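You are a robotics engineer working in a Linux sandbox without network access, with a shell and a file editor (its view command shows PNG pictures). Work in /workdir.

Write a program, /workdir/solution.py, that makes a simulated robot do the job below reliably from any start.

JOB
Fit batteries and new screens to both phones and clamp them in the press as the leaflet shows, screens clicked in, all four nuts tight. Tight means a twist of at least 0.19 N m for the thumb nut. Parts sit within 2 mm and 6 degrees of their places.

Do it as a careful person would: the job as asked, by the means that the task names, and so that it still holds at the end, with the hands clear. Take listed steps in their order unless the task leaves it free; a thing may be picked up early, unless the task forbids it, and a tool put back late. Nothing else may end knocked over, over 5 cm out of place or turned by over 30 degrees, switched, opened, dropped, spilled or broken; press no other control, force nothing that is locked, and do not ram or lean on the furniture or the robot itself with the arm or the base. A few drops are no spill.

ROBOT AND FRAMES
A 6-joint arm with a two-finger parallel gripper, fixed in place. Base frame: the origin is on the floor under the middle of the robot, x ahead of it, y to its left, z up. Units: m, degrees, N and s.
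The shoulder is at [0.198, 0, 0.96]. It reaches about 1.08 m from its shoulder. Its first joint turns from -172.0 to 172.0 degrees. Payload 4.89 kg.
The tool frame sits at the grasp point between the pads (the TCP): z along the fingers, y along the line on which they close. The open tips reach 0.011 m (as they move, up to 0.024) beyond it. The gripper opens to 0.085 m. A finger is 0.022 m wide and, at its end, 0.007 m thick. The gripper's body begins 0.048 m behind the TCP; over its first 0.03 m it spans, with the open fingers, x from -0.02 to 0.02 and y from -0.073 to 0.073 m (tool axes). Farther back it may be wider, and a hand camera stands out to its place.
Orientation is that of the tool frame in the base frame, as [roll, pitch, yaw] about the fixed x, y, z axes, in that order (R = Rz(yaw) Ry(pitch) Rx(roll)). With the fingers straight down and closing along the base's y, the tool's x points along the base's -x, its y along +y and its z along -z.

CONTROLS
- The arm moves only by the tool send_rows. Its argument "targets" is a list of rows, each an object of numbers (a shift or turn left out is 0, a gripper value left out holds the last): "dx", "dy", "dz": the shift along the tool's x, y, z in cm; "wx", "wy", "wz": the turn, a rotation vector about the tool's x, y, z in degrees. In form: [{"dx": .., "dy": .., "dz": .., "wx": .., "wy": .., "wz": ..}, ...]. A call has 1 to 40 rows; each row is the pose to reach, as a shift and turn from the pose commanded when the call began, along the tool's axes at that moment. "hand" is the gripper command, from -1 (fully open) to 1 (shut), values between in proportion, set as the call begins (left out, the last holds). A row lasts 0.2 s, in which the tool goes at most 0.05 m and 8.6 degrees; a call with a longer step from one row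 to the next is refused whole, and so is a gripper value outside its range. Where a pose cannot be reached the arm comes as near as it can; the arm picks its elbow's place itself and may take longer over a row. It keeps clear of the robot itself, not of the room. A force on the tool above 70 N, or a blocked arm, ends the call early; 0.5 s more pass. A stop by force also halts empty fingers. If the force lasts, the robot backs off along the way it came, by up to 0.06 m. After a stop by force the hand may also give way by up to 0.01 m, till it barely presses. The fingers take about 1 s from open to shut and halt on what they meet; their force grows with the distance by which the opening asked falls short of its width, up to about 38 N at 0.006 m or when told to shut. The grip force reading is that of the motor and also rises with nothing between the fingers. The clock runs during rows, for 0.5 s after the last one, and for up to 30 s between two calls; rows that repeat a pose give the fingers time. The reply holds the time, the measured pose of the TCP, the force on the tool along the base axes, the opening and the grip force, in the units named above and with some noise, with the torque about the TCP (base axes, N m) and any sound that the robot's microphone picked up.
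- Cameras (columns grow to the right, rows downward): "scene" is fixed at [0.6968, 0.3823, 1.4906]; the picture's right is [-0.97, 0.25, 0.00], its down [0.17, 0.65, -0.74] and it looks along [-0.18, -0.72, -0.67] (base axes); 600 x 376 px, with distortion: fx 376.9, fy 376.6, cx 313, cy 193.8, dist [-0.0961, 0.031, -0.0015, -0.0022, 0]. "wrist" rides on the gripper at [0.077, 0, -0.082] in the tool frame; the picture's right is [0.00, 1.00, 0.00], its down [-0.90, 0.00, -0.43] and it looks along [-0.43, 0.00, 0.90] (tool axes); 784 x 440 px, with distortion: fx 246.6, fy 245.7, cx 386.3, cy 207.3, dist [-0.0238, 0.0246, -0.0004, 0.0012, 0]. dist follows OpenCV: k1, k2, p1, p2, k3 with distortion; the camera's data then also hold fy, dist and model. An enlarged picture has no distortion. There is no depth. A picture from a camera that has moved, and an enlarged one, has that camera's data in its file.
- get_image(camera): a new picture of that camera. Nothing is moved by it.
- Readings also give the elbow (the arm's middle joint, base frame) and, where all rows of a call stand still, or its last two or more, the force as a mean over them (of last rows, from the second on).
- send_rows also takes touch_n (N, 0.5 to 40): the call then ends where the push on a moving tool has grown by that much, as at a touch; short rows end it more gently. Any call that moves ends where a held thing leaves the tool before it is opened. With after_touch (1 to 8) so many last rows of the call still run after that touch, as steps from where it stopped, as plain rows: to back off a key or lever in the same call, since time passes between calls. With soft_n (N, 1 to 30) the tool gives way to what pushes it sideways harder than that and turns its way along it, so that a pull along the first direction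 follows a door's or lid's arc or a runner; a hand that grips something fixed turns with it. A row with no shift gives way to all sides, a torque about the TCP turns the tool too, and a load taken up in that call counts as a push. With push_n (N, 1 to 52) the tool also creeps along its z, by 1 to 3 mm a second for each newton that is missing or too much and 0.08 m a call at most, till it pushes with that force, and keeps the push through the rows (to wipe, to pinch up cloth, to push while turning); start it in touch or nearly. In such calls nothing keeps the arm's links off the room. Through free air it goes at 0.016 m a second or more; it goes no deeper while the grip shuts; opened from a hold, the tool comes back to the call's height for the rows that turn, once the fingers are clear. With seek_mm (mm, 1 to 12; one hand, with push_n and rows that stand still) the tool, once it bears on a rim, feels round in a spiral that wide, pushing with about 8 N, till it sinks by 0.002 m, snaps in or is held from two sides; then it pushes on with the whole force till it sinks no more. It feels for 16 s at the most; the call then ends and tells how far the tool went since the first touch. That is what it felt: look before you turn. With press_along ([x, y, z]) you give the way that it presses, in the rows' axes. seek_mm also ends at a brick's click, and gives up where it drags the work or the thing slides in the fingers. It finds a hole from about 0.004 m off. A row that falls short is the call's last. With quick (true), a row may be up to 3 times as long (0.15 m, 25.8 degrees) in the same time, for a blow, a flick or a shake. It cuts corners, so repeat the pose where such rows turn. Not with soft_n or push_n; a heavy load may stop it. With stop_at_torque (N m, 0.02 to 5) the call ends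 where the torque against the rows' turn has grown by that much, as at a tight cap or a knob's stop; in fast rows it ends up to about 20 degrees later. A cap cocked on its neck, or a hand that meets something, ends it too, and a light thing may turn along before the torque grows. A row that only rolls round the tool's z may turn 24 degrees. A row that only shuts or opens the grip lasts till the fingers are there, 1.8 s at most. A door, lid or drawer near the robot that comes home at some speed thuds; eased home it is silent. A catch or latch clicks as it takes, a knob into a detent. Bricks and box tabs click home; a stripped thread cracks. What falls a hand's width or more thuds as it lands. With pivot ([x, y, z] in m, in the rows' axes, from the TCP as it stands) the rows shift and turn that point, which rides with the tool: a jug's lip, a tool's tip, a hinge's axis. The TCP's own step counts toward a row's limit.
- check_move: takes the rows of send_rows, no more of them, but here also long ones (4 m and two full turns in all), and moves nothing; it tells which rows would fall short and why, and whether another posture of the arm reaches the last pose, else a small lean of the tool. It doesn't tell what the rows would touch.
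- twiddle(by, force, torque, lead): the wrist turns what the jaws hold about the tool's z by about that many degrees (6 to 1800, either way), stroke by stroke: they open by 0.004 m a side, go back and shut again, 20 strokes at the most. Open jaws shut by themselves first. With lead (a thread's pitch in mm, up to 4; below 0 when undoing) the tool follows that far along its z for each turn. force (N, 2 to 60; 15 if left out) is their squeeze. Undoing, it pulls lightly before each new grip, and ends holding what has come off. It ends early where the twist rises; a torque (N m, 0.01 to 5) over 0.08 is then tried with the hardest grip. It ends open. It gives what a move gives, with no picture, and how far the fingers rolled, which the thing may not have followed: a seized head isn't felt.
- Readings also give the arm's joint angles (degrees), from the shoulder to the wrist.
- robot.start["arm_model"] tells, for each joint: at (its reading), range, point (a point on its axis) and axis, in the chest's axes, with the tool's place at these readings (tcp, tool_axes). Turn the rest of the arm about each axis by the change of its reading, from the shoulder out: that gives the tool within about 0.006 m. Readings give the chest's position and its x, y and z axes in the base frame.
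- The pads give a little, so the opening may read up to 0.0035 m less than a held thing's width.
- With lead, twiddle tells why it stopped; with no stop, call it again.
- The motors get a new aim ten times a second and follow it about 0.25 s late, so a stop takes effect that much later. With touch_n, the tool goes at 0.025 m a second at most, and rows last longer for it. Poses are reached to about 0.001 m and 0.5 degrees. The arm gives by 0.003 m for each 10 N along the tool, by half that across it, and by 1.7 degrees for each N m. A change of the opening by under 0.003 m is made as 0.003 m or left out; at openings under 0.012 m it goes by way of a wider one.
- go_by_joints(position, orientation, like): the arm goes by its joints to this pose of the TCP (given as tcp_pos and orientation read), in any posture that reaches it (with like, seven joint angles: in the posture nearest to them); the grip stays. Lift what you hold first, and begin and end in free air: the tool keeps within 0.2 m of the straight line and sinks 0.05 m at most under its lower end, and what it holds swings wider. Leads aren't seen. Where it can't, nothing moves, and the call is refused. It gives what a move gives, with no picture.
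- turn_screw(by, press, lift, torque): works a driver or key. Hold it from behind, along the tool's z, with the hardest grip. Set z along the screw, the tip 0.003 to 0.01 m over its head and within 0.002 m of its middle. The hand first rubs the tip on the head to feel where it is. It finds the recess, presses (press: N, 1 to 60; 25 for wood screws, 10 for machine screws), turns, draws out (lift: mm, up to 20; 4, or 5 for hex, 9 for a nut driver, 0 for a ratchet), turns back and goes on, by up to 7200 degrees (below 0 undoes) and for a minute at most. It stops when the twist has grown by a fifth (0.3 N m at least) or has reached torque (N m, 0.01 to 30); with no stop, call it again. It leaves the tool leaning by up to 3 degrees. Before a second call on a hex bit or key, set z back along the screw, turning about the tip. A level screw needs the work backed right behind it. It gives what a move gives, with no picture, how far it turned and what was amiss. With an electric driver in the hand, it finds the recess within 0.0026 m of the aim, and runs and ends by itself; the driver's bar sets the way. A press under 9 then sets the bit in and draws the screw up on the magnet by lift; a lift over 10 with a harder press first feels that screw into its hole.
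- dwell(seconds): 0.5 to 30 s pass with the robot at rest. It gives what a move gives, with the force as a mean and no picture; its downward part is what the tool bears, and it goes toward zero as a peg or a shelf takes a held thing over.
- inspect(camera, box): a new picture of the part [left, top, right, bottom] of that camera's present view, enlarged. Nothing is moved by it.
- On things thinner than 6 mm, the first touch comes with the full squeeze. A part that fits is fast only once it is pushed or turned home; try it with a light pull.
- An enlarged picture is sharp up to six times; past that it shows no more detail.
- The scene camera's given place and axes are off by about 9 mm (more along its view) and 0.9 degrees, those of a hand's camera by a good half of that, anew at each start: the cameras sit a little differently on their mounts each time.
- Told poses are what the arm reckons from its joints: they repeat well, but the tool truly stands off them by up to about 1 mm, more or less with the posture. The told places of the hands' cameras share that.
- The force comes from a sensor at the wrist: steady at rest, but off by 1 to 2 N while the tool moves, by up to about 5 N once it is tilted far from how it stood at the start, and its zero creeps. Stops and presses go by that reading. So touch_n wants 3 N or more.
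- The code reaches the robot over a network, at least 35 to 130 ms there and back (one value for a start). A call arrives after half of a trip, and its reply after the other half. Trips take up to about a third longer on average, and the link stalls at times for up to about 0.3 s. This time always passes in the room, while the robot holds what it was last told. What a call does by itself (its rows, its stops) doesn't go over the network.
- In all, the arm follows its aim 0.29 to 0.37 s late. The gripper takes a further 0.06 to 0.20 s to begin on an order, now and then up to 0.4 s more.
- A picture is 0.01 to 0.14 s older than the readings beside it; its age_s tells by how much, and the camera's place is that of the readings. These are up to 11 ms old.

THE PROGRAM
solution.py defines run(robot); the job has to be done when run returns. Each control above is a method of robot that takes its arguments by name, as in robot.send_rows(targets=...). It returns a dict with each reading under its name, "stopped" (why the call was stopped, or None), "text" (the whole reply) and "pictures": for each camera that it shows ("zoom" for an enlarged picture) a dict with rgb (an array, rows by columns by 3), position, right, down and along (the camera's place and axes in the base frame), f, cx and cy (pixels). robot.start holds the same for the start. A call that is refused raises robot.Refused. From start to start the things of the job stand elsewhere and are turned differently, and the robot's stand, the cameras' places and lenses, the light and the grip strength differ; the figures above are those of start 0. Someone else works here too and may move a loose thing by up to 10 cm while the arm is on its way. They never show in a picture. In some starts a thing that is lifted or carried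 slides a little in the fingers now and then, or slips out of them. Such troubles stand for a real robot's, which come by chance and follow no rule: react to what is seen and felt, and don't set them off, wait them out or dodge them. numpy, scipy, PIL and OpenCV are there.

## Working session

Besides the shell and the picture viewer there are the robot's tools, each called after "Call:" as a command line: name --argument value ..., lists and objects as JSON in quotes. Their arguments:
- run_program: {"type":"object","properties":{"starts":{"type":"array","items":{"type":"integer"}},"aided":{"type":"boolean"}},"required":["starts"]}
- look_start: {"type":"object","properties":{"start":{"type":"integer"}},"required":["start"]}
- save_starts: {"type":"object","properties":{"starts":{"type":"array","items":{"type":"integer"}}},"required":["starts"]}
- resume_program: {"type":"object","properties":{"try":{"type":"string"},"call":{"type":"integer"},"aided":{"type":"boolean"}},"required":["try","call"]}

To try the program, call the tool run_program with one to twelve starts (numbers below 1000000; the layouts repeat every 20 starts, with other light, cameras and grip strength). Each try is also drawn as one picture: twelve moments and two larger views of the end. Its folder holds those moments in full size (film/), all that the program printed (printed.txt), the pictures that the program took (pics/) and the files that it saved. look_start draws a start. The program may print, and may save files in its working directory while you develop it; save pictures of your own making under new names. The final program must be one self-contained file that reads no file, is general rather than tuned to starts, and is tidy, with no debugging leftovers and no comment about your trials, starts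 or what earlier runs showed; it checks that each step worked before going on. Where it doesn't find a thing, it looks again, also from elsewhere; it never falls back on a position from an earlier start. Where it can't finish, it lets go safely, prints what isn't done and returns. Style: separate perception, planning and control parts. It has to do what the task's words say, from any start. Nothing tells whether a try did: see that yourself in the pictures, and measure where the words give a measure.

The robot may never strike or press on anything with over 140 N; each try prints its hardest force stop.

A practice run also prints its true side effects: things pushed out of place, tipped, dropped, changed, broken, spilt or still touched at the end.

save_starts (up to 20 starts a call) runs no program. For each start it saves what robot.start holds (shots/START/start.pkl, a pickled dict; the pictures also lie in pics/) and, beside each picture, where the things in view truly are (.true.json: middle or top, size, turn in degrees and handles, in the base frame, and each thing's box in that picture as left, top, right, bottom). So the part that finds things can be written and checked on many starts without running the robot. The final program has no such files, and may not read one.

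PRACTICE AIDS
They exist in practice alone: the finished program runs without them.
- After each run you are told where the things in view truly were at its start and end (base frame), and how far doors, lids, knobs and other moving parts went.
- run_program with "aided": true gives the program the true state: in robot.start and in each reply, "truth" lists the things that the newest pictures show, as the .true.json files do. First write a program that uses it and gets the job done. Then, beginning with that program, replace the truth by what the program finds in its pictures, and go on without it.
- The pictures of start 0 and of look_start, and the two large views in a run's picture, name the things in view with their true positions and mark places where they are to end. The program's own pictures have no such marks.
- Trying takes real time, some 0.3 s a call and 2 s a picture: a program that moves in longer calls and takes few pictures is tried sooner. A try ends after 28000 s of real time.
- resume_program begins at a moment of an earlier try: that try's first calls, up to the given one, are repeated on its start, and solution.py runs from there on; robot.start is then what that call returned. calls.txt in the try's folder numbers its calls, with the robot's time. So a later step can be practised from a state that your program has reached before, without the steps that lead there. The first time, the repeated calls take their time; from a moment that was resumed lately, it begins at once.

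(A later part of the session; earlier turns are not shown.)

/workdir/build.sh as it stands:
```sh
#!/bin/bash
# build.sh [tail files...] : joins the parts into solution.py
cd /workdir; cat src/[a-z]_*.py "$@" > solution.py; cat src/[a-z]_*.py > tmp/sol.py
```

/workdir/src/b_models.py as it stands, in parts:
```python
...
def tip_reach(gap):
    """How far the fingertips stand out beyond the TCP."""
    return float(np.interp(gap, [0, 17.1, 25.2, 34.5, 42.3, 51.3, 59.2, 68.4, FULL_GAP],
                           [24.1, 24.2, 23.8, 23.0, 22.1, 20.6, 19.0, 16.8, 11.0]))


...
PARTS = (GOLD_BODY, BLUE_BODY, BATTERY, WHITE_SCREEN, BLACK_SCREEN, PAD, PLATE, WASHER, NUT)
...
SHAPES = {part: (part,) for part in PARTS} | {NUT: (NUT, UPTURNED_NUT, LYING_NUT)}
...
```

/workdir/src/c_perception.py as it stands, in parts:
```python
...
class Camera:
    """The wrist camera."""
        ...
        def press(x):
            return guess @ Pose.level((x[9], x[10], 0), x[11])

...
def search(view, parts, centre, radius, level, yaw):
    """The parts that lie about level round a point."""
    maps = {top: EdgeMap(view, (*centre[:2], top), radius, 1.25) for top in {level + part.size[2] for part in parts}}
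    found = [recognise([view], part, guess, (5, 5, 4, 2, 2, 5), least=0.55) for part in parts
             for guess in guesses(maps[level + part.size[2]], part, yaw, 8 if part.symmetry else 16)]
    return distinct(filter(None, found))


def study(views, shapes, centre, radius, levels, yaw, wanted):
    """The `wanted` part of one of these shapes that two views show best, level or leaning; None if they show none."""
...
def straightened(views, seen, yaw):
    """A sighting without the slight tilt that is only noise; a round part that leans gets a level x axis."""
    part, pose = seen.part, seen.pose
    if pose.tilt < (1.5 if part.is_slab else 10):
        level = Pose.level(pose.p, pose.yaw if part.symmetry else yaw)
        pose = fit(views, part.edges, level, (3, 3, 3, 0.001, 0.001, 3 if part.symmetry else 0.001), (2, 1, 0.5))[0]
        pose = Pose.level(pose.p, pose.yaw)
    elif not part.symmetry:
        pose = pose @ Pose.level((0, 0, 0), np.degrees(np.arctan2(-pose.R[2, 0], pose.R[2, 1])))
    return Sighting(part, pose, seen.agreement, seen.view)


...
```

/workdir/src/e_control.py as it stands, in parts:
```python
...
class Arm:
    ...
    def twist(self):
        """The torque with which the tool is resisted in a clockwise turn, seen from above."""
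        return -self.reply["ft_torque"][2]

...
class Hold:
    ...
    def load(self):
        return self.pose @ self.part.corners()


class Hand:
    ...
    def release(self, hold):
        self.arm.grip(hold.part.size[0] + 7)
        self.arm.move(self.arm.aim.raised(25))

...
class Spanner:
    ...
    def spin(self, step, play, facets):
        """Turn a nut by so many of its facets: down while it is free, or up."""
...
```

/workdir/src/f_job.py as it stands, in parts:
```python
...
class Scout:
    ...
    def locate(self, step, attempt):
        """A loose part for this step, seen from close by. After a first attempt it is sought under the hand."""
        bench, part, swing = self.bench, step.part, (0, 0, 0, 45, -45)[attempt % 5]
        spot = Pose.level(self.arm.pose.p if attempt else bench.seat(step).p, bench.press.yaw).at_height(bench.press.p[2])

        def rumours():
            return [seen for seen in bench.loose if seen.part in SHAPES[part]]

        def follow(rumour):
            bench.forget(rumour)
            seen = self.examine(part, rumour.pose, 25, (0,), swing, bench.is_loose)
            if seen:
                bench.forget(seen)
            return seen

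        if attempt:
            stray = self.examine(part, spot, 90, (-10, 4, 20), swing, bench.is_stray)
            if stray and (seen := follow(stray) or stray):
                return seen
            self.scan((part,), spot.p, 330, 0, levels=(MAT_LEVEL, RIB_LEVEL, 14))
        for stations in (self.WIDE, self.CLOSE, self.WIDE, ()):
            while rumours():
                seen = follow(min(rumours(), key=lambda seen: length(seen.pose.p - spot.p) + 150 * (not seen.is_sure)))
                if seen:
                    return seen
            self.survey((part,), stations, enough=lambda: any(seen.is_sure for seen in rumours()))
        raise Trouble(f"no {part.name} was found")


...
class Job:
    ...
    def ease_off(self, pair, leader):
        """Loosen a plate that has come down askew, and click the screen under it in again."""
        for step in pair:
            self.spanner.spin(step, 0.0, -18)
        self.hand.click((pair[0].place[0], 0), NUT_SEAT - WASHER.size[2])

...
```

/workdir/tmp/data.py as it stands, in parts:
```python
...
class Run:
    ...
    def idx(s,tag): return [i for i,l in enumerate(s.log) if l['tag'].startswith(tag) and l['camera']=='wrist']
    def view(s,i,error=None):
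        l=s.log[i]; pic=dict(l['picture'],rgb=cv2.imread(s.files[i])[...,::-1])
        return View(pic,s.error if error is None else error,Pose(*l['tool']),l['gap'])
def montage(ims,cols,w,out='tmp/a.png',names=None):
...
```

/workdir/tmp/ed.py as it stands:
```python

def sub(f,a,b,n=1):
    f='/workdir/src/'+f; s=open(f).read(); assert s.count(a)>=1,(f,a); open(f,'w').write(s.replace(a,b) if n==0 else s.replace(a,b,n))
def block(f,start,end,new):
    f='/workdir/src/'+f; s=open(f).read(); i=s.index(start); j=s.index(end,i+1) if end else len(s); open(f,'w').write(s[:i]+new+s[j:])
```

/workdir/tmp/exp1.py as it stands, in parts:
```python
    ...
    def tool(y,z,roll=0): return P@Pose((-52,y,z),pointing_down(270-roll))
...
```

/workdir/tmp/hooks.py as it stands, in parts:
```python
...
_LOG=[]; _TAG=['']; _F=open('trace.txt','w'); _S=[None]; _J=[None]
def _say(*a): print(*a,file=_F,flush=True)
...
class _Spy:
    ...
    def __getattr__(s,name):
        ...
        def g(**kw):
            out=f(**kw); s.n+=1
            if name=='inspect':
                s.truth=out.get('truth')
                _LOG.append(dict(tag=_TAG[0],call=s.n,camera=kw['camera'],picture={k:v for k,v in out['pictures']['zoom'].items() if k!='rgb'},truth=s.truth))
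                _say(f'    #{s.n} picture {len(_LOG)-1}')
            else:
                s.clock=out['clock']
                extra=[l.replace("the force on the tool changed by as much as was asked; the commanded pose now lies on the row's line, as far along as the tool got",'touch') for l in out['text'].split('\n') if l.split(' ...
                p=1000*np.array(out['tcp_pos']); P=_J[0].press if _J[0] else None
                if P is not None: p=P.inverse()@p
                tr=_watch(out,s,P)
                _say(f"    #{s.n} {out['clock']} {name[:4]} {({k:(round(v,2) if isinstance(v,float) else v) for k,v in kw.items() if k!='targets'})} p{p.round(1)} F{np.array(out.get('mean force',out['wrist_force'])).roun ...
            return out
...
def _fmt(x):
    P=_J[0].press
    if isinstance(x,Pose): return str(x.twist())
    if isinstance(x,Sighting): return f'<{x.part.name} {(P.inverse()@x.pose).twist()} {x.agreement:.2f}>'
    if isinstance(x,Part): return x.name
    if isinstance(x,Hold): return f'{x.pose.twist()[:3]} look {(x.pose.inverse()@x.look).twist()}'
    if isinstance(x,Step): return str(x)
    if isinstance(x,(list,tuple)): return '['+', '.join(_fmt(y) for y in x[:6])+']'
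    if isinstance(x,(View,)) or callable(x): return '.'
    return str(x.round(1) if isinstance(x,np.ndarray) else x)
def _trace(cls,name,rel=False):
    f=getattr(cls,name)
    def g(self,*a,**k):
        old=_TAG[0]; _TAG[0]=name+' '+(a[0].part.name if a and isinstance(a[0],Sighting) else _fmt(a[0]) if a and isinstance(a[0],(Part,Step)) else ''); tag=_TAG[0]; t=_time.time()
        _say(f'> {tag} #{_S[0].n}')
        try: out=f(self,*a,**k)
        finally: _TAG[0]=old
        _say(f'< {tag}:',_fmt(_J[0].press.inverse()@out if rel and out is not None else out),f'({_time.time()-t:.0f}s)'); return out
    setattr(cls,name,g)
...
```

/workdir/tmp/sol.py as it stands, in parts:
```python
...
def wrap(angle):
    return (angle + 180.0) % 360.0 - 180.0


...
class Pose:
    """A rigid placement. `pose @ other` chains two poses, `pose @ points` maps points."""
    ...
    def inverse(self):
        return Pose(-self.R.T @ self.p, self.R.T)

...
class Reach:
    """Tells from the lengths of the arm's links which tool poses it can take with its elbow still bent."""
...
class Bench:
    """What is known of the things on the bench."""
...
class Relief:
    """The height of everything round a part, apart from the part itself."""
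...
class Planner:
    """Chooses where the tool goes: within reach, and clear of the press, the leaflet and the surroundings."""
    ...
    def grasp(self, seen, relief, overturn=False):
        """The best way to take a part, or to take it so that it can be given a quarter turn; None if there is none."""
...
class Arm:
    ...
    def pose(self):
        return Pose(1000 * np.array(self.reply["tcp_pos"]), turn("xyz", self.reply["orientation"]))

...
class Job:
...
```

```bash
cd /workdir/tmp && python3 - <<'E'
from ed import *
sub('f_job.py','if stray and (seen := follow(stray) or stray):','if stray and (seen := follow(stray)):')
sub('f_job.py','+ 150 * (not seen.is_sure)','+ 400 * (not seen.is_sure)')
sub('f_job.py','self.spanner.spin(step, 0.0, -18)','self.spanner.spin(step, 0.0, -18 if step is leader else -14)')
sub('e_control.py','hold.part.size[0] + 7)','hold.part.size[0] + 5.5)')
E
cd .. && ./build.sh && cat > tmp/t6.py <<'E'
from data import *
import types
d=sys.argv[1]; r=Run(d); n=int(d.split('start')[1])%20
start=pickle.load(open(f'shots/{n}/start.pkl','rb'))
bench=Bench(r.press); bench.leaflet=Pose(*r.x['leaflet'])
pl=Planner(Reach(start),None,bench)
byname={p.name:p for p in PARTS}
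ims=[]
for i in r.idx('look_closely'):
    part=byname[r.log[i]['tag'].split(' ',1)[1]]
    if not r.log[i+1]['tag'].startswith('pick') or 'fits' not in r.log[i+1]: continue
    g=Pose(*r.log[i+1]['fits'][0][1]); views=[r.view(i),r.view(i+1)]
    t=time.time(); seen=study(views,SHAPES[part],g.p+(3,2,0),part.size[1]/2+25,[g.p[2]+2],r.press.yaw,lambda s:True); t1=time.time()
    if seen is None: print(i,part.name,'None'); continue
    rel=Relief(bench,seen,seen.view); t2=time.time(); gr=pl.grasp(seen,rel); t3=time.time()
    s=f"{i} {seen.part.name[:12]:12} {(r.press.inverse()@seen.pose).twist()} a{seen.agreement:.2f} t{t1-t:.1f}/{t2-t1:.1f}/{t3-t2:.1f}"
    if gr: s+=f" tips {gr.part.inverse()@(gr.tool@(0,0,tip_reach(part.size[0])))} lean {gr.lean} sw {wrap(gr.tool.yaw-bench.heading):.0f} op {gr.opening-part.size[0]:.0f} in {gr.way_in[2]:.0f}"
    if seen.part is not part:
        go=pl.grasp(seen,rel,True); s+=' OT '+(f"{go.lean} sw {wrap(go.tool.yaw-bench.heading):.0f} {go.part.inverse()@(go.tool@(0,0,tip_reach(25.6)))}" if go else 'None')
    print(s)
    h=rel.heights[160:360,160:360][::-1]-r.press.p[2]; ims.append(np.dstack([(h+14)*12]*3))
montage(ims,10,128)
E
python3 tmp/t6.py runs/022_start23
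```

```text
20 gold phone b [-186.89 -122.56   -1.23    0.      0.     -4.35] a1.00 t0.3/0.1/0.0 tips [ 0.  0. -3.] lean 0 sw -4 op 12 in 14
25 blue phone b [ 191.61 -129.81   -1.22    0.      0.      1.3 ] a1.00 t0.3/0.0/0.0 tips [ 0.  0. -3.] lean 0 sw 1 op 12 in 14
30 battery      [-253.67   22.77   -1.29    0.      0.     -4.35] a1.00 t0.2/0.0/0.0 tips [ 0.  0. -3.] lean 0 sw -4 op 12 in 11
35 battery      [266.66  11.81  -2.29   1.72  -0.12   1.26] a1.00 t0.3/0.0/0.0 tips [-0.  0. -3.] lean 0 sw 1 op 12 in 12
40 white screen [-274.74 -115.82   -0.83    0.      0.     -4.35] a0.98 t0.4/0.1/0.0 tips [ 0.  0. -5.] lean 0 sw -4 op 12 in 11
45 black screen [ 279.91 -127.75   -1.22    0.      0.      1.25] a0.96 t0.4/0.1/0.0 tips [ 0.  0. -5.] lean 0 sw 1 op 12 in 11
50 pad          [-362.43 -109.3    -1.67    0.      0.     -4.34] a0.97 t0.2/0.1/0.0 tips [ 0.  0. -4.] lean 0 sw -4 op 12 in 13
55 pad          [ 367.82 -125.82   -1.9     0.      0.      1.3 ] a0.99 t0.2/0.0/0.0 tips [ 0.  0. -4.] lean 0 sw 1 op 12 in 13
60 plate        [-173.3    52.11   -1.52    0.      0.     -4.35] a0.90 t0.3/0.0/0.0 tips [ 0.  0. -4.] lean 0 sw -4 op 12 in 16
65 plate        [187.44  45.4   -1.27   0.     0.     1.31] a0.92 t0.2/0.0/0.0 tips [ 0.  0. -4.] lean 0 sw 1 op 12 in 16
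69 plate        [187.31  45.16  -1.5    0.     0.     1.72] a0.88 t1.3/0.0/0.0 tips [ 0.  0. -4.] lean 0 sw 2 op 12 in 16
74 washer       [-315.22    7.39   -1.11    0.      0.     -0.  ] a0.98 t0.1/0.0/0.2 tips [ 0.  0. -5.] lean 0 sw -0 op 12 in 11
79 washer       [-365.14   11.42   -1.5     0.      0.     -0.  ] a0.98 t0.1/0.0/0.2 tips [ 0.  0. -5.] lean 0 sw -0 op 12 in 11
84 washer       [327.09  -6.85  -0.74   0.     0.     0.  ] a0.98 t0.1/0.0/0.2 tips [ 0.  0. -5.] lean 0 sw 0 op 12 in 11
89 washer       [377.21  -5.96  -0.46   0.     0.     0.  ] a0.98 t0.1/0.0/0.2 tips [ 0.  0. -5.] lean 0 sw 0 op 12 in 11
94 nut          [ 46.97 129.5  -14.11   0.     0.     0.  ] a1.00 t0.4/0.1/0.2 tips [0. 0. 1.] lean 0 sw 0 op 12 in 18
99 nut          [-243.95   87.25   -8.93    0.      0.      0.  ] a0.99 t0.4/0.0/0.2 tips [0. 0. 1.] lean 0 sw 0 op 12 in 18
103 upturned nut [-277.39  119.69   -9.51    0.      0.     -0.  ] a0.92 t0.4/0.0/0.2 tips [0.  0.  0.5] lean 0 sw -0 op 12 in 18 OT -35 sw -0 [-0.    4.02  6.45]
109 upturned nut [-51.55  78.62  22.39   0.     0.    -0.  ] a0.89 t0.7/0.0/0.2 tips [0.  0.  0.5] lean 0 sw -0 op 12 in 18 OT -35 sw -0 [-0.    4.02  1.77]
115 upturned nut [-52.29  77.98  23.04   0.     0.    -0.  ] a0.89 t0.6/0.0/0.2 tips [0.  0.  0.5] lean 0 sw -0 op 12 in 18 OT -35 sw -0 [0.   4.02 1.77]
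121 upturned nut [-51.99  77.86  22.55   0.     0.    -0.  ] a0.86 t7.1/0.1/0.3 tips [0.  0.  0.5] lean 0 sw -0 op 12 in 18 OT -35 sw -0 [0.   4.02 1.77]
```

View /workdir/tmp/a.png

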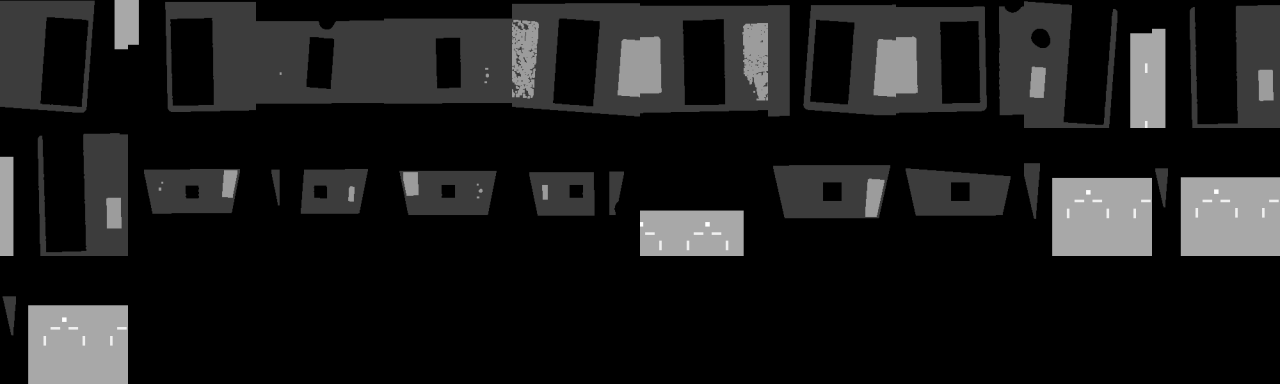

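```bash
cd /workdir/tmp && python3 - <<'E'
from ed import *
sub('c_perception.py','if pose.tilt < (1.5 if part.is_slab else 10):','if np.radians(pose.tilt) * part.size[1] < 3.6:')
s=open('hooks.py').read()
s=s.replace("P=_J[0].press if _J[0] else None","P=_J[0].bench.press if _J[0] and _J[0].bench else None").replace("    P=_J[0].press\n","    P=_J[0].bench.press\n")
i=s.index('def _trace'); 
s=s[:i]+'''def _trace(cls,name):
    f=getattr(cls,name)
    def g(self,*a,**k):
        old=_TAG[0]; _TAG[0]=name+' '+(a[0].part.name if a and isinstance(a[0],(Sighting,Hold)) else _fmt(a[0]) if a and isinstance(a[0],(Part,Step)) else ''); tag=_TAG[0]; t=_time.time(); n=len(_LOG)
        _say(f'> {tag} #{_S[0].n}',*([_fmt(a[1]),a[2]] if name=='examine' else [_fmt(a[1])] if name in ('drag','set_down','take') else []))
        try: out=f(self,*a,**k)
        finally: _TAG[0]=old
        if name=='examine' and len(_LOG)>n: _LOG[n].update(examine=(a[0].name,(a[1].p,a[1].R),a[2],a[3],len(_LOG)-n,out and (out.part.name,(out.pose.p,out.pose.R),out.agreement)))
        _say(f'< {tag}:',_fmt(out),f'({_time.time()-t:.0f}s)'); return out
    setattr(cls,name,g)
for _c,_ns in ((Scout,'look_for_leaflet calibrate scan examine inspect'),(Hand,'feel click drag take measure place set_down'),(Spanner,'spin nip play'),(Job,'fit_part bring free settle run_down tighten ease_off')):
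    for _n in _ns.split(): _trace(_c,_n)
_shoot=Camera.shoot
def _shoot2(self,*a,**k):
    v=_shoot(self,*a,**k); _LOG[-1].update(tool=(v.tool.p,v.tool.R),gap=self.arm.gap); return v
Camera.shoot=_shoot2
_rec=recognise
def recognise(view,part,guess,*a,**k):
    out=_rec(view,part,guess,*a,**k)
    if not _TAG[0].startswith(('scan','examine')):
        _LOG[-1].setdefault('fits',[]).append((part.name,(guess.p,guess.R),out and (out.pose.p,out.pose.R),out and out.agreement))
        _say('      fit',out and ((guess.inverse()@out.pose).twist(),round(float(out.agreement),2)))
    return out
_init=Job.__init__
def _init2(self,robot): _J[0]=self; _init(self,_Spy(robot))
Job.__init__=_init2
def _dump(job):
    b=job.bench
    _pk.dump(dict(start={k:v for k,v in job.robot.start.items() if k!='truth'},log=_LOG,error=job.camera.error,press=b and (b.press.p,b.press.R),leaflet=b and b.leaflet and (b.leaflet.p,b.leaflet.R)),open('log.pkl','wb'))
_run=run
def run(robot):
    t0=_time.time()
    try: _run(robot)
    except Exception as e:
        _say(_tb.format_exc()); print('CRASH',repr(e))
    finally:
        _dump(_J[0]); print(len(_J[0].to_do),'left; wall',round(_time.time()-t0),'latched',_J[0].arm.latched)
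'''
s=s.replace("    if isinstance(x,Pose): return str(x.twist())","    if isinstance(x,Pose): return str((P.inverse()@x).twist().round(1))\n    if isinstance(x,Grasp): return f'lean {x.lean} swing {wrap(x.tool.yaw-_J[0].bench.heading):.0f} tips {(x.part.inverse()@(x.tool@(0,0,tip_reach(x.opening-12)))).round(1)} open {x.opening}'\n    if isinstance(x,float): return f'{x:.2f}'")
open('hooks.py','w').write(s)
E
cat > ano.py <<'E'
import sys,re,glob
lim=int(sys.argv[2]) if len(sys.argv)>2 else 14
for d in sorted(glob.glob('runs/'+sys.argv[1]+'*')):
    out=[]; cur=''; nm=0; L=open(d+'/trace.txt').read().split('\n'); call=''; nb=0; nips=[]
    for k,l in enumerate(L):
        m=re.match(r'    #(\d+)',l)
        if m: call=m.group(1)
        if l.startswith('> place'): nm=0
        if l.startswith('> fit_part'): nb=0
        if l.startswith('> '): cur=l[2:].split(' #')[0][:22]
        if l.startswith('> measure'):
            nm+=1
            if nm==2: out.append(f'#{call} PECK {cur}')
        if l.startswith('> bring'):
            nb+=1
            if nb>1: out.append(f'#{call} again: '+[x for x in L[:k] if x.startswith('< examine')][-1].split(': ',1)[1][:75])
        if '!!' in l and not re.search(r'!! (stopped in row \d+: (touch|the torque)|heard: snap)',l): out.append(f"#{call} {cur}: {l.split(' p[')[1].split(']')[0]} {l.split('!!')[1][:50]}")
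        if re.match(r'< (take|examine|inspect).*: None',l): out.append(f'#{call} '+l[2:].split(':')[0][:30]+' None')
        if re.match(r'> (drag|set_down|ease_off)',l): out.append(l[2:70])
        if l.startswith('INJECT') or l.startswith('NOTE'): out.append(f'#{call} '+l[:100])
        if re.match(r'< (click|settle).*: False',l): out.append(f'#{call} '+l[2:].split(':')[0][:40]+' False')
        if l.startswith('< nip'): nips.append(l.split(' at the ')[1][0]+str(round(float(l.split(': ')[1].split()[0]))))
        if l.startswith('< play'): nips.append('p'+l.split(': ')[1].split()[0][:-1])
        if l.startswith('< tighten'): nips.append('|')
    print('==',d[5:],open(d+'/printed.txt').read().strip().replace('\n',' | ')[-130:])
    for o in out[:lim]: print('  ',re.sub(r' +',' ',o))
    if len(out)>lim: print('   ...',len(out))
    if nips: print('   ',re.sub(r'((?:[fb]26 ){3,})',lambda m:f"{len(m.group(1))//4}x26 ",' '.join(nips)))
E
cd .. && ./build.sh tmp/hooks.py
```

```text
(no output)
```

Call:
run_program --starts '[21,23,26,31]' --aided true

```text
start 21: the program ran to its end; ended at 966 s after 681 calls; force stops 0; side effects: none; picture: runs/023_start21/film.png
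truly, at the start (base frame, m): gold phone body middle [0.568, -0.23, 0.756], turned -135.0 degrees; slim battery middle [0.722, -0.273, 0.755], turned -135.0 degrees; silicone pad middle [0.691, -0.104, 0.755], turned -135.0 degrees; press plate middle [0.693, -0.353, 0.757], turned -135.0 degrees; washer middle [0.75, -0.216, 0.754], turned -135.0 degrees; washer middle [0.785, -0.18, 0.754], turned -135.0 degrees; blue phone body middle [0.312, -0.469, 0.756], turned -137.0 degrees; slim battery middle [0.351, -0.625, 0.755], turned -137.0 degrees; silicone pad middle [0.184, -0.589, 0.755], turned -137.0 degrees; press plate middle [0.432, -0.597, 0.757], turned -137.0 degrees; washer middle [0.294, -0.651, 0.754], turned -137.0 degrees; washer middle [0.257, -0.685, 0.754], turned -137.0 degrees; white screen middle [0.629, -0.167, 0.754], turned -135.0 degrees; thumb nut middle [0.942, -0.314, 0.747], turned 87.0 degrees; thumb nut middle [0.837, -0.349, 0.747], turned -81.0 degrees; black screen middle [0.248, -0.529, 0.754], turned -137.0 degrees
truly, at the end (base frame, m): gold phone body middle [0.554, -0.425, 0.757], turned -135.0 degrees; silicone pad middle [0.555, -0.424, 0.765], turned -135.0 degrees; press plate middle [0.555, -0.425, 0.771], turned -135.0 degrees; washer middle [0.5, -0.369, 0.776], turned -134.0 degrees; washer middle [0.61, -0.479, 0.776], turned -134.0 degrees; blue phone body middle [0.481, -0.498, 0.757], turned -135.0 degrees; silicone pad middle [0.481, -0.499, 0.765], turned -135.0 degrees; press plate middle [0.481, -0.499, 0.771], turned -135.0 degrees; washer middle [0.426, -0.443, 0.776], turned -139.0 degrees; washer middle [0.536, -0.553, 0.776], turned -138.0 degrees; white screen middle [0.554, -0.425, 0.761],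 turned -135.0 degrees; thumb nut middle [0.942, -0.314, 0.747], turned 87.0 degrees; thumb nut middle [0.837, -0.349, 0.747], turned -81.0 degrees; black screen middle [0.481, -0.498, 0.761], turned -135.0 degrees; thumb nut middle [0.141, -0.712, 0.747], turned -161.0 degrees; thumb nut middle [0.207, -0.779, 0.747], turned -156.0 degrees
Stopped: no washer was found. Still to do: fit the washer at the back in the blue bay; fit the nut at the front in the gold bay; fit the nut at the back in the gold bay; fit the nut at the front in the blue bay; fit the nut at the back in the blue bay; tighten the nut at the front in the gold bay; tighten the nut at the back in the gold bay; tighten the nut at the front in the blue bay; tighten the nut at the back in the blue bay.
9 left; wall 980 latched True

start 23: the program ran to its end; ended at 2177 s after 1223 calls; force stops 0; side effects: none; picture: runs/023_start23/film.png
truly, at the start (base frame, m): gold phone body middle [0.563, -0.031, 0.756], turned -139.0 degrees; slim battery middle [0.713, -0.086, 0.755], turned -139.0 degrees; silicone pad middle [0.696, 0.084, 0.755], turned -139.0 degrees; press plate middle [0.677, -0.163, 0.757], turned -139.0 degrees; washer middle [0.746, -0.032, 0.754], turned -139.0 degrees; washer middle [0.784, 0.001, 0.754], turned -139.0 degrees; blue phone body middle [0.291, -0.292, 0.756], turned -134.0 degrees; slim battery middle [0.338, -0.446, 0.755], turned -134.0 degrees; silicone pad middle [0.169, -0.42, 0.755], turned -134.0 degrees; press plate middle [0.417, -0.413, 0.757], turned -134.0 degrees; washer middle [0.282, -0.475, 0.754], turned -134.0 degrees; white screen middle [0.63, 0.027, 0.754], turned -139.0 degrees; thumb nut middle [0.798, 0.157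, 0.747], turned 108.0 degrees; thumb nut middle [0.752, -0.139, 0.752], turned -140.0 degrees; black screen middle [0.23, -0.356, 0.754], turned -134.0 degrees; thumb nut middle [0.177, -0.544, 0.747], turned -167.0 degrees
truly, at the end (base frame, m): gold phone body middle [0.555, -0.213, 0.757], turned -135.0 degrees; silicone pad middle [0.554, -0.213, 0.765], turned -135.0 degrees; press plate middle [0.554, -0.213, 0.771], turned -135.0 degrees; blue phone body middle [0.481, -0.286, 0.757], turned -135.0 degrees; silicone pad middle [0.481, -0.286, 0.764], turned -135.0 degrees; press plate middle [0.481, -0.286, 0.771], turned -135.0 degrees; washer middle [0.536, -0.342, 0.776], turned -134.0 degrees; white screen middle [0.555, -0.213, 0.761], turned -135.0 degrees; thumb nut middle [0.536, -0.341, 0.784], turned 11.0 degrees; thumb nut middle [0.609, -0.267, 0.784], turned 162.0 degrees; black screen middle [0.481, -0.286, 0.761], turned -134.0 degrees; thumb nut middle [0.426, -0.231, 0.784], turned 76.0 degrees; thumb nut middle [0.499, -0.157, 0.784], turned -92.0 degrees; parts board middle [0.691, -0.045, 0.746], turned -139.0 degrees; parts board middle [0.298, -0.422, 0.746], turned -134.0 degrees; leaflet middle [0.727, -0.482, 0.873], turned -142.0 degrees
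0 left; wall 2308 latched True

start 26: the program ran to its end; ended at 1923 s after 1160 calls; force stops 0; side effects: none; picture: runs/023_start26/film.png
truly, at the start (base frame, m): gold phone body middle [0.586, -0.105, 0.756], turned -135.0 degrees; slim battery middle [0.739, -0.15, 0.755], turned -135.0 degrees; silicone pad middle [0.711, 0.018, 0.755], turned -135.0 degrees; press plate middle [0.708, -0.23, 0.757], turned -135.0 degrees; washer middle [0.768, -0.094, 0.754], turned -135.0 degrees; washer middle [0.804, -0.059, 0.754], turned -135.0 degrees; blue phone body middle [0.37, -0.337, 0.756], turned -137.0 degrees; slim battery middle [0.408, -0.493, 0.755], turned -137.0 degrees; silicone pad middle [0.241, -0.457, 0.755], turned -137.0 degrees; press plate middle [0.489, -0.466, 0.757], turned -137.0 degrees; washer middle [0.35, -0.519, 0.754], turned -137.0 degrees; washer middle [0.314, -0.553, 0.754], turned -137.0 degrees; white screen middle [0.648, -0.044, 0.754], turned -135.0 degrees; thumb nut middle [0.826, -0.178, 0.752], turned 81.0 degrees; thumb nut middle [0.848, 0.087, 0.747], turned 126.0 degrees; black screen middle [0.306, -0.397, 0.754], turned -137.0 degrees
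truly, at the end (base frame, m): gold phone body middle [0.59, -0.248, 0.757], turned -135.0 degrees; silicone pad middle [0.589, -0.248, 0.765], turned -135.0 degrees; press plate middle [0.589, -0.248, 0.771], turned -135.0 degrees; blue phone body middle [0.516, -0.321, 0.757], turned -135.0 degrees; silicone pad middle [0.517, -0.321, 0.765], turned -135.0 degrees; press plate middle [0.517, -0.321, 0.771], turned -135.0 degrees; washer middle [0.571, -0.376, 0.776], turned -140.0 degrees; white screen middle [0.59, -0.248, 0.761], turned -135.0 degrees; thumb nut middle [0.535, -0.192, 0.784], turned 20.0 degrees; thumb nut middle [0.571, -0.376, 0.784], turned 39.0 degrees; black screen middle [0.516, -0.321, 0.761], turned -135.0 degrees; thumb nut middle [0.645, -0.303, 0.785], turned 117.0 degrees; thumb nut middle [0.461, -0.266, 0.784], turned 75.0 degrees; parts board middle [0.715, -0.111, 0.746], turned -135.0 degrees; parts board middle [0.37, -0.467, 0.746], turned -137.0 degrees; leaflet middle [0.772, -0.482, 0.873], turned -136.0 degrees
0 left; wall 2071 latched True

start 31: the program ran to its end; ended at 1799 s after 1099 calls; force stops 0; side effects: none; picture: runs/023_start31/film.png
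truly, at the start (base frame, m): gold phone body middle [0.632, -0.027, 0.756], turned -141.0 degrees; slim battery middle [0.781, -0.087, 0.755], turned -141.0 degrees; silicone pad middle [0.769, 0.084, 0.755], turned -141.0 degrees; press plate middle [0.743, -0.163, 0.757], turned -141.0 degrees; washer middle [0.815, -0.033, 0.754], turned -141.0 degrees; washer middle [0.854, -0.002, 0.754], turned -141.0 degrees; blue phone body middle [0.351, -0.28, 0.756], turned -136.0 degrees; slim battery middle [0.393, -0.435, 0.755], turned -136.0 degrees; silicone pad middle [0.225, -0.403, 0.755], turned -136.0 degrees; press plate middle [0.474, -0.405, 0.757], turned -136.0 degrees; washer middle [0.336, -0.462, 0.754], turned -136.0 degrees; washer middle [0.301, -0.497, 0.754], turned -136.0 degrees; white screen middle [0.701, 0.028, 0.754], turned -141.0 degrees; thumb nut middle [0.852, -0.14, 0.752], turned 107.0 degrees; thumb nut middle [0.841, 0.134, 0.747], turned -9.0 degrees; black screen middle [0.288, -0.341, 0.754], turned -136.0 degrees
truly, at the end (base frame, m): gold phone body middle [0.625, -0.213, 0.757], turned -135.0 degrees; press plate middle [0.626, -0.213, 0.771], turned -135.0 degrees; blue phone body middle [0.551, -0.286, 0.757], turned -135.0 degrees; press plate middle [0.552, -0.286, 0.771], turned -135.0 degrees; washer middle [0.607, -0.342, 0.776], turned -138.0 degrees; white screen middle [0.625, -0.213, 0.761], turned -135.0 degrees; thumb nut middle [0.57, -0.157, 0.785], turned 94.0 degrees; thumb nut middle [0.68, -0.267, 0.785], turned -105.0 degrees; black screen middle [0.551, -0.286, 0.761], turned -135.0 degrees; thumb nut middle [0.607, -0.341, 0.784], turned -61.0 degrees; thumb nut middle [0.496, -0.231, 0.784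], turned -112.0 degrees; parts board middle [0.761, -0.046, 0.746], turned -141.0 degrees; parts board middle [0.355, -0.409, 0.746], turned -136.0 degrees; leaflet middle [0.74, -0.534, 0.873], turned -138.0 degrees
0 left; wall 1887 latched True
```

```bash
cd /workdir; python3 tmp/ano.py 023 24
```

```text
== 023_start21 ld bay; tighten the nut at the front in the blue bay; tighten the nut at the back in the blue bay. | 9 left; wall 980 latched True
   drag pad #255 [-1.3 -0.2 0. ]
   #448 settle washer at the front in the blue b False
   #456 again: <washer [ 52.21 -78.39 21.25 0. 0. -0. ] 0.90> (7s)
   #463 take washer None
   #512 settle washer at the back in the blue ba False
   #522 examine washer None
   #531 examine washer None
   #551 examine washer None
   #559 examine washer None
   #565 examine washer None
   #571 examine washer None
   #577 examine washer None
   #615 examine washer None
   #623 examine washer None
   #629 examine washer None
   #635 examine washer None
   #655 examine washer None
   #662 examine washer None
   #667 examine washer None
   #673 examine washer None
   #679 examine washer None
== 023_start23 0 left; wall 2308 latched True
    p6.1 p6.5 p6.2 p6.1 p6.0 p6.0 p1.8 p1.9 6x26 f25 b26 b5 f4 b26 b26 b2 f4 f26 f7 f5 f0 b4 b0 f1 | p6.3 p6.2 p1.5 p1.5 23x26 b1 f7 f0 b26 b26 b1 f1 |
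== 023_start26 0 left; wall 2071 latched True
    p5.9 p6.1 p1.5 p1.7 16x26 f10 b26 b7 f5 b2 f2 | p5.9 p6.0 p1.9 p1.8 15x26 b14 f6 b9 b0 f1 |
== 023_start31 0 left; wall 1887 latched True
   #340 place plate in the blu: 191.7 29.4 42.1 stopped in row 1: the held thing left the tool; t
   #349 again: <plate [191.85 29.15 -1.46 0. 0. -1.01] 0.91> (4s)
   #542 place nut at the back : -304.4 -29.4 40.6 stopped in row 7: the held thing left the tool; t
   #547 examine nut None
   #554 again: <nut [-378.05 -61.31 -3.22 36.7 -38.63 -86.96] 0.99> (6s)
    p6.3 p6.3 p1.8 p1.5 4x26 f3 b6 b1 f8 f26 f1 b1 | p6.2 p6.3 p1.7 p1.8 11x26 b20 f7 b11 b0 f5 f1 b1 |
```

```bash
cd /workdir && cat > tmp/nips.py <<'E'
import sys,re
L=open(sys.argv[1]+'/trace.txt').read().split('\n'); row=[]; last=[]
for l in L:
    if l.startswith('> nip'): row=[l.split(' at the ')[1][0]]; last=[]
    elif row and l.startswith('    #'):
        m=re.search(r"send (\{.*\}) p\[(.*?)\] F\[(.*?)\] T(\S+) gap (\S+)(.*)",l); last.append(m)
    elif l.startswith('< nip'):
        idle,gr,ro,op=last[-4:]; t=float(l.split(': ')[1].split()[0])
        if t<25.6 or abs(float(ro[4]))>0.07 or abs(float(gr[4]))>0.07:
            print(row[0],f"turn {t:.1f} idle {idle[4]} grip {gr[4]} {gr[5]} thr {ro[1][19:-1]} end {ro[4]} {ro[5]} F[{ro[3]}]",re.sub(r'.*row (\d+).*',r'row \1',ro[6]) if 'row' in ro[6] else '', 'HEARD' if any('heard' in x[6] for x in last) else '')
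        else: print(row[0],end=' ')
        row=[]
    elif l.startswith('< tighten'): print('-----')
E
python3 tmp/nips.py runs/023_start23; python3 tmp/nips.py runs/023_start31
```

```text
f b f b f b f turn 25.0 idle 0.0 grip 0.01 26.0/38.8 thr 0.26 end -0.01 26.0/38.2 F[-0.6  0.4  1.1] row 13 
b turn 25.7 idle 0.0 grip 0.06 26.0/39.0 thr 0.31 end 0.19 26.0/38.8 F[-1.8 -2.7  0.3]  
b turn 5.0 idle 0.01 grip -0.07 24.7/38.3 thr 0.17 end -0.18 23.9/38.5 F[-0.3  1.3  1.2] row 5 
f turn 4.4 idle 0.01 grip -0.12 24.7/38.8 thr 0.12 end -0.19 23.9/38.6 F[-0.6  2.1  1.1] row 4 
b turn 25.7 idle 0.01 grip 0.01 23.9/38.6 thr 0.25 end 0.15 23.9/38.7 F[-1.6 -2.8  0.3]  
b turn 25.7 idle 0.01 grip -0.01 26.0/38.6 thr 0.23 end 0.21 26.0/39.4 F[-2.2 -2.1  0.3]  
b turn 1.6 idle 0.0 grip -0.15 24.4/38.9 thr 0.1 end -0.21 23.9/39.2 F[ 0.3 -0.1  0.2] row 3 
f turn 4.1 idle -0.01 grip -0.1 23.9/38.5 thr 0.16 end -0.19 23.9/38.8 F[0.2 1.5 0.7] row 3 
f turn 25.7 idle 0.01 grip 0.05 23.9/38.7 thr 0.29 end 0.23 23.9/39.2 F[-2.1 -1.3  0.2]  
f turn 6.6 idle 0.0 grip 0.03 26.0/39.4 thr 0.28 end -0.23 26.0/38.8 F[-0.9  0.2  0.5] row 4 
f turn 4.6 idle 0.02 grip -0.11 24.7/39.1 thr 0.12 end -0.27 23.9/39.1 F[1.  0.1 0.4] row 4 
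f turn 0.4 idle 0.0 grip -0.08 23.9/38.9 thr 0.17 end -0.25 23.9/38.8 F[0.2 1.  0.1] row 3 
b turn 4.1 idle -0.01 grip 0.04 23.9/38.8 thr 0.3 end -0.23 23.9/38.5 F[-0.1 -0.1  0.2] row 3 
b turn 0.5 idle 0.0 grip -0.05 23.9/38.4 thr 0.2 end -0.25 23.9/38.1 F[-1.1  0.9  0.7] row 3 
f turn 1.4 idle 0.01 grip -0.07 23.9/39.2 thr 0.17 end -0.27 23.9/38.8 F[-0.1  0.5  0.4] row 3 
-----
f b f b f b f b f b f b f b f b f b f turn 25.7 idle 0.01 grip 0.0 26.0/39.4 thr 0.24 end 0.09 26.0/38.4 F[-2.3 -2.5  0.9]  
b turn 25.7 idle -0.01 grip -0.01 26.0/38.8 thr 0.25 end 0.09 26.0/38.7 F[-1.9 -2.9  0.8]  
f b f turn 25.7 idle -0.01 grip 0.0 26.0/39.1 thr 0.26 end 0.15 26.0/39.1 F[-2.9 -2.7  1.4]  
b turn 0.8 idle -0.03 grip 0.01 26.0/39.0 thr 0.29 end -0.23 26.0/39.0 F[0.1 0.4 1.4] row 3 
f turn 6.5 idle -0.01 grip -0.17 24.7/38.5 thr 0.09 end -0.38 23.9/38.6 F[-0.6  0.1  1.2] row 5 
f turn 0.5 idle 0.0 grip -0.12 23.9/38.2 thr 0.13 end -0.32 23.9/39.1 F[-0.3  0.6  1.1] row 3 
b turn 25.7 idle -0.03 grip -0.01 26.0/38.6 thr 0.27 end 0.15 23.9/39.1 F[-2.5 -3.7  0.9]  
b turn 25.7 idle -0.01 grip 0.11 26.0/38.6 thr 0.37 end 0.06 24.4/38.9 F[-3.3 -4.1  1. ]  
b turn 0.8 idle 0.01 grip -0.02 26.0/39.0 thr 0.22 end -0.25 26.0/38.6 F[-0.4  0.8  1.3] row 3 
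f turn 0.7 idle 0.01 grip -0.01 23.9/39.3 thr 0.23 end -0.19 23.9/38.9 F[0.2 0.8 1.1] row 3 
-----
f turn 25.7 idle 0.05 grip 0.0 25.2/38.4 thr 0.2 end 0.11 24.4/37.9 F[-0.1 -0.6  0.2]  
b f turn 25.7 idle 0.03 grip 0.02 26.0/37.7 thr 0.24 end 0.25 26.0/37.9 F[ 1.6 -0.8  0.3]  
b turn 25.7 idle 0.03 grip 0.11 26.0/37.5 thr 0.33 end 0.24 26.0/38.1 F[ 1.8 -0.2  0. ]  
f turn 3.2 idle 0.03 grip 0.01 24.4/37.8 thr 0.23 end -0.13 24.1/38.1 F[-0.5  0.3  0.6] row 4 
b turn 5.5 idle 0.06 grip -0.08 24.9/37.4 thr 0.11 end -0.15 24.1/37.7 F[ 0.5 -1.5 -0.5] row 5 
b turn 0.7 idle 0.03 grip -0.04 24.1/38.1 thr 0.18 end -0.13 24.1/38.4 F[ 0.7  1.  -0.2] row 3 
f turn 8.1 idle 0.04 grip 0.0 24.1/38.0 thr 0.21 end 0.09 24.4/37.7 F[-0.1 -0.3  0. ] row 6 
f turn 25.7 idle 0.04 grip 0.19 24.4/37.8 thr 0.4 end 0.33 24.9/37.8 F[0.3 2.7 1.1]  
f turn 1.1 idle 0.04 grip 0.0 26.0/37.9 thr 0.21 end -0.2 26.0/38.5 F[ 0.1 -0.2 -0.1] row 2 
b turn 0.8 idle 0.04 grip 0.01 24.1/37.4 thr 0.22 end -0.19 24.1/38.1 F[0.2 0.  0.1] row 3 
-----
f turn 25.7 idle 0.05 grip 0.07 24.9/38.0 thr 0.27 end 0.08 24.9/37.5 F[-0.1 -0.5 -0.3]  
b turn 25.7 idle 0.04 grip 0.07 24.9/38.1 thr 0.28 end 0.09 24.9/37.9 F[-0.2 -0.2 -0.2]  
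f turn 25.7 idle 0.07 grip 0.06 26.0/38.2 thr 0.24 end 0.08 26.0/38.4 F[-0.1  0.1 -0.2]  
b turn 25.7 idle 0.06 grip 0.06 26.0/38.0 thr 0.25 end 0.1 26.0/38.6 F[-0.1  0.1  0.1]  
f turn 25.7 idle 0.05 grip 0.05 24.1/37.8 thr 0.25 end 0.09 24.1/38.0 F[ 0.  -0.1  0. ]  
b turn 25.7 idle 0.05 grip 0.04 24.1/37.6 thr 0.24 end 0.08 24.1/37.6 F[-0.2  0.1  0.1]  
f turn 25.7 idle 0.05 grip 0.05 26.0/37.7 thr 0.25 end 0.09 26.0/37.4 F[-0.2  0.  -0.3]  
b turn 25.7 idle 0.06 grip 0.06 26.0/38.0 thr 0.25 end 0.09 26.0/37.8 F[ 0.2  0.2 -0.1]  
f turn 25.7 idle 0.06 grip 0.01 24.9/37.9 thr 0.2 end 0.11 24.4/37.5 F[0.1 0.4 0.2]  
b turn 25.7 idle 0.06 grip 0.04 24.9/37.5 thr 0.23 end 0.12 24.4/37.6 F[-0.3 -0.1 -0.2]  
f turn 25.7 idle 0.05 grip 0.07 26.0/38.3 thr 0.27 end 0.1 26.0/37.6 F[-0.3  0.  -0.3]  
b turn 20.3 idle 0.05 grip 0.06 26.0/37.5 thr 0.26 end -0.18 25.5/37.8 F[-0.1  0.1 -0.2] row 12 
f turn 7.2 idle 0.05 grip -0.07 25.2/37.9 thr 0.13 end -0.2 24.1/37.6 F[-0.1  0.1 -0.1] row 6 
b turn 11.4 idle 0.06 grip 0.08 25.2/37.7 thr 0.27 end -0.2 24.1/38.0 F[ 0.1  0.5 -0.2] row 7 
b turn 0.1 idle 0.06 grip 0.01 24.1/37.7 thr 0.2 end -0.2 24.1/37.8 F[0.2 0.3 0.4] row 2 
f turn 4.8 idle 0.04 grip 0.06 24.1/37.8 thr 0.27 end -0.23 24.1/37.7 F[-1.1  0.1 -0.2] row 3 
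f turn 0.6 idle 0.05 grip 0.05 24.1/38.0 thr 0.25 end -0.23 24.1/37.6 F[-0.3  0.1  0.1] row 3 
b turn 0.7 idle 0.04 grip -0.02 24.1/37.8 thr 0.19 end -0.24 24.1/37.7 F[ 0.4  0.  -0.2] row 2 
-----
```

```bash
cd /workdir && awk '/#436 /,/#468 /' runs/023_start21/trace.txt | cut -c1-170 | grep -v "picture"; grep -A12 "^> settle washer" runs/023_start*/trace.txt | grep -E "< feel|< inspect" | cut -c1-150 | sed 's/runs.023_//; s/.trace.txt-//; s/< inspect washer//' 
```

```text
      fit (array([ 0.58, -0.14, -0.25, -0.11, -0.  ,  0.  ]), 1.0)
< measure washer: [-0.67  0.59 18.95] look [-0.   -0.26  0.33  0.01 -0.01  0.  ] (1s)
    #437 630.0 send {} p[ 52.7 -78.3  67.8] F[-0.6  0.6  0.3] T0.02 gap 18.0/33.8 | washer [ 1. -1. 18.] t0
    #438 631.5 send {'touch_n': 6.0} p[ 52.3 -78.6  57. ] F[-0.9 -0.1  0.6] T0.02 gap 18.0/33.6 | washer [ 1. -0. 18.] t0
    #439 635.3 send {'touch_n': 6.0} p[ 52.4 -79.   45.5] F[-0.5 -0.2  1.5] T0.04 gap 18.0/34.0 !! stopped in row 16: touch | washer [ 1. -0. 17.] t0
    #440 636.8 send {'hand': 0.45} p[ 52.4 -79.   45.4] F[-0.5 -0.1  0.8] T0.04 gap 23.6/0.1
    #441 637.9 send {} p[ 52.3 -78.9  70.5] F[-1.   0.3  0. ] T-0.01 gap 23.6/0.1
< place washer at the front in the blue bay: True (21s)
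< bring washer at the front in the blue bay: True (32s)
> settle washer at the front in the blue bay #441
> inspect washer at the front in the blue bay #441
    #442 639.5 send {'hand': -1.0} p[53.5  0.  97.1] F[-0.3  0.  -0.2] T0.02 gap 84.8/0.0
      fit (array([ 0.28, -0.55,  0.1 ,  0.08,  0.02, -0.  ]), 0.86)
< inspect washer at the front in the blue bay: <washer [ 52.28 -78.55  21.3    0.08   0.02  -0.  ] 0.86> (2s)
> feel  #443
    #444 641.6 send {'hand': 0.99} p[ 51.8 -62.4  68.3] F[0. 0. 0.] T0.02 gap 0.0/25.1
    #445 643.3 send {'touch_n': 5.0} p[ 52.1 -62.7  52.3] F[-0.9  0.7  0.8] T0.04 gap 0.0/25.0
    #446 645.6 send {'touch_n': 3.5} p[ 52.  -62.2  47. ] F[-0.6  0.3  0.9] T0.04 gap 0.0/33.7 !! stopped in row 9: touch
    #447 647.2 send {} p[ 52.1 -62.1  46.6] F[-0.9  0.7  6.1] T0.04 gap 0.0/34.0
    #448 648.3 send {} p[ 52.1 -62.3  67.7] F[-0.6  0.1  0.1] T0.01 gap 0.0/25.2
< feel : -0.70 (9s)
< settle washer at the front in the blue bay: False (11s)
> examine washer #448 [ 52.1 -62.3   0.    0.    0.   -0. ] 90
    #449 649.7 send {'hand': -1.0} p[ 53.7 -24.9 111.9] F[-0.5  0.3 -0.2] T0.01 gap 78.8/0.1
    #451 651.3 send {'hand': -1.0} p[  54.1 -101.3   75.9] F[-0.5  0.   0.4] T0.02 gap 85.1/0.1
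< examine washer: <washer [ 52.3  -78.48  20.75   0.     0.    -0.  ] 0.82> (11s)
> examine washer #452 [ 52.3 -78.5  20.7   0.    0.   -0. ] 25
    #453 660.7 send {'hand': -1.0} p[53.5 -0.7 97. ] F[-1.2  0.5  0.2] T0.01 gap 85.1/0.1
    #455 662.2 send {'hand': -1.0} p[ 54.3 -66.   82.3] F[-0.8  0.3  0.5] T0.02 gap 85.1/0.1
< examine washer: <washer [ 52.21 -78.39  21.25   0.     0.    -0.  ] 0.90> (7s)
> bring washer at the front in the blue bay #456
> take washer #456 lean 0 swing -0 tips [ 0.  0. -1.] open 30
    #457 664.6 send {'hand': 0.3} p[ 52.6 -78.6  68.4] F[ 0.1 -0.4  0.5] T0.02 gap 30.4/0.1
    #458 665.7 send {'hand': 0.3} p[ 52.6 -78.2  59.8] F[-1.   0.   0.7] T0.02 gap 30.4/0.0
      fit (array([ 0.14, -0.08,  0.15,  0.03,  0.03, -0.  ]), 0.59)
    #460 667.0 send {} p[ 52.6 -78.1  51.4] F[-1.1  0.3  1. ] T0.02 gap 30.4/0.0
    #461 668.5 send {'touch_n': 5.0} p[ 52.6 -78.5  44.8] F[-0.3  0.9  2.3] T0.03 gap 30.4/0.0
    #462 670.2 send {'hand': 0.79} p[ 52.7 -78.   47.2] F[-0.4  1.1  5.4] T0.02 gap 9.2/0.0
    #463 672.4 send {'hand': 0.3} p[ 52.7 -77.9  47.6] F[-0.1  0.7  0.7] T0.02 gap 30.1/0.1
< take washer: None (11s)
< bring washer at the front in the blue bay: False (11s)
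> examine washer #463 [ 52.7 -77.9   0.    0.    0.   -0. ] 90
    #464 674.1 send {'hand': -1.0} p[ 52.  -78.6  68.2] F[-1.2  0.9 -0.3] T0.0 gap 85.1/0.0
    #465 675.5 send {'hand': -1.0} p[ 54.6 -39.6 111.2] F[-1.1  0.7 -1.3] T0.01 gap 85.1/0.0
    #467 677.1 send {'hand': -1.0} p[  54.7 -117.2   76.5] F[-0.7 -0.2 -0.2] T0.02 gap 85.1/0.1
start21 at the front in the gold bay: <washer [-52.15 -77.64  21.44   0.02   0.01  -0.  ] 0.97> (2s)
start21< feel : -0.40 (9s)
start21 at the back in the gold bay: <washer [-52.74  78.45  21.07  -0.01   0.09  -0.  ] 0.83> (2s)
start21 at the front in the blue bay: <washer [ 52.28 -78.55  21.3    0.08   0.02  -0.  ] 0.86> (2s)
start21< feel : -0.70 (9s)
start21 at the front in the blue bay: <washer [ 52.04 -78.01  21.23  -0.01   0.    -0.  ] 0.88> (2s)
start21< feel : -0.50 (9s)
start21 at the back in the blue bay: <washer [51.91 77.93 21.22 -0.07  0.13 -0.  ] 0.83> (2s)
start23 at the front in the gold bay: <washer [-52.04 -77.82  21.04   0.02   0.1    0.  ] 0.97> (2s)
start23< feel : -0.50 (9s)
start23 at the back in the gold bay: <washer [-52.15  77.89  21.08  -0.03   0.05  -0.  ] 0.98> (2s)
start23< feel : -0.20 (11s)
start23 at the front in the blue bay: <washer [ 51.91 -77.69  21.14   0.01   0.02  -0.  ] 0.98> (2s)
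start23< feel : -0.40 (9s)
start23 at the back in the blue bay: <washer [52.14 78.18 21.23 -0.02  0.13 -0.  ] 0.97> (2s)
start23< feel : -0.40 (10s)
start26 at the front in the gold bay: <washer [-52.28 -77.45  21.01   0.04   0.03   0.  ] 0.91> (2s)
start26< feel : -0.40 (9s)
start26 at the back in the gold bay: <washer [-52.15  77.66  21.    -0.09   0.07  -0.  ] 0.97> (2s)
start26 at the front in the blue bay: <washer [ 52.16 -77.33  21.04   0.05   0.07   0.  ] 0.91> (2s)
start26< feel : -0.30 (9s)
start26 at the back in the blue bay: <washer [52.27 78.75 21.15  0.08  0.08  0.  ] 0.86> (2s)
start31 at the front in the gold bay: <washer [-51.74 -78.11  21.11  -0.     0.01  -0.  ] 0.98> (1s)
start31< feel : 0.00 (9s)
start31 at the back in the gold bay: <washer [-51.8   78.8   21.1    0.03   0.03   0.  ] 0.88> (2s)
start31< feel : -0.30 (9s)
start31 at the front in the blue bay: <washer [ 51.59 -77.42  21.22   0.04   0.05  -0.  ] 0.94> (2s)
start31< feel : -0.10 (8s)
start31 at the back in the blue bay: <washer [52.33 78.49 21.26  0.04  0.04 -0.  ] 0.85> (2s)
start31< feel : -0.30 (10s)
```

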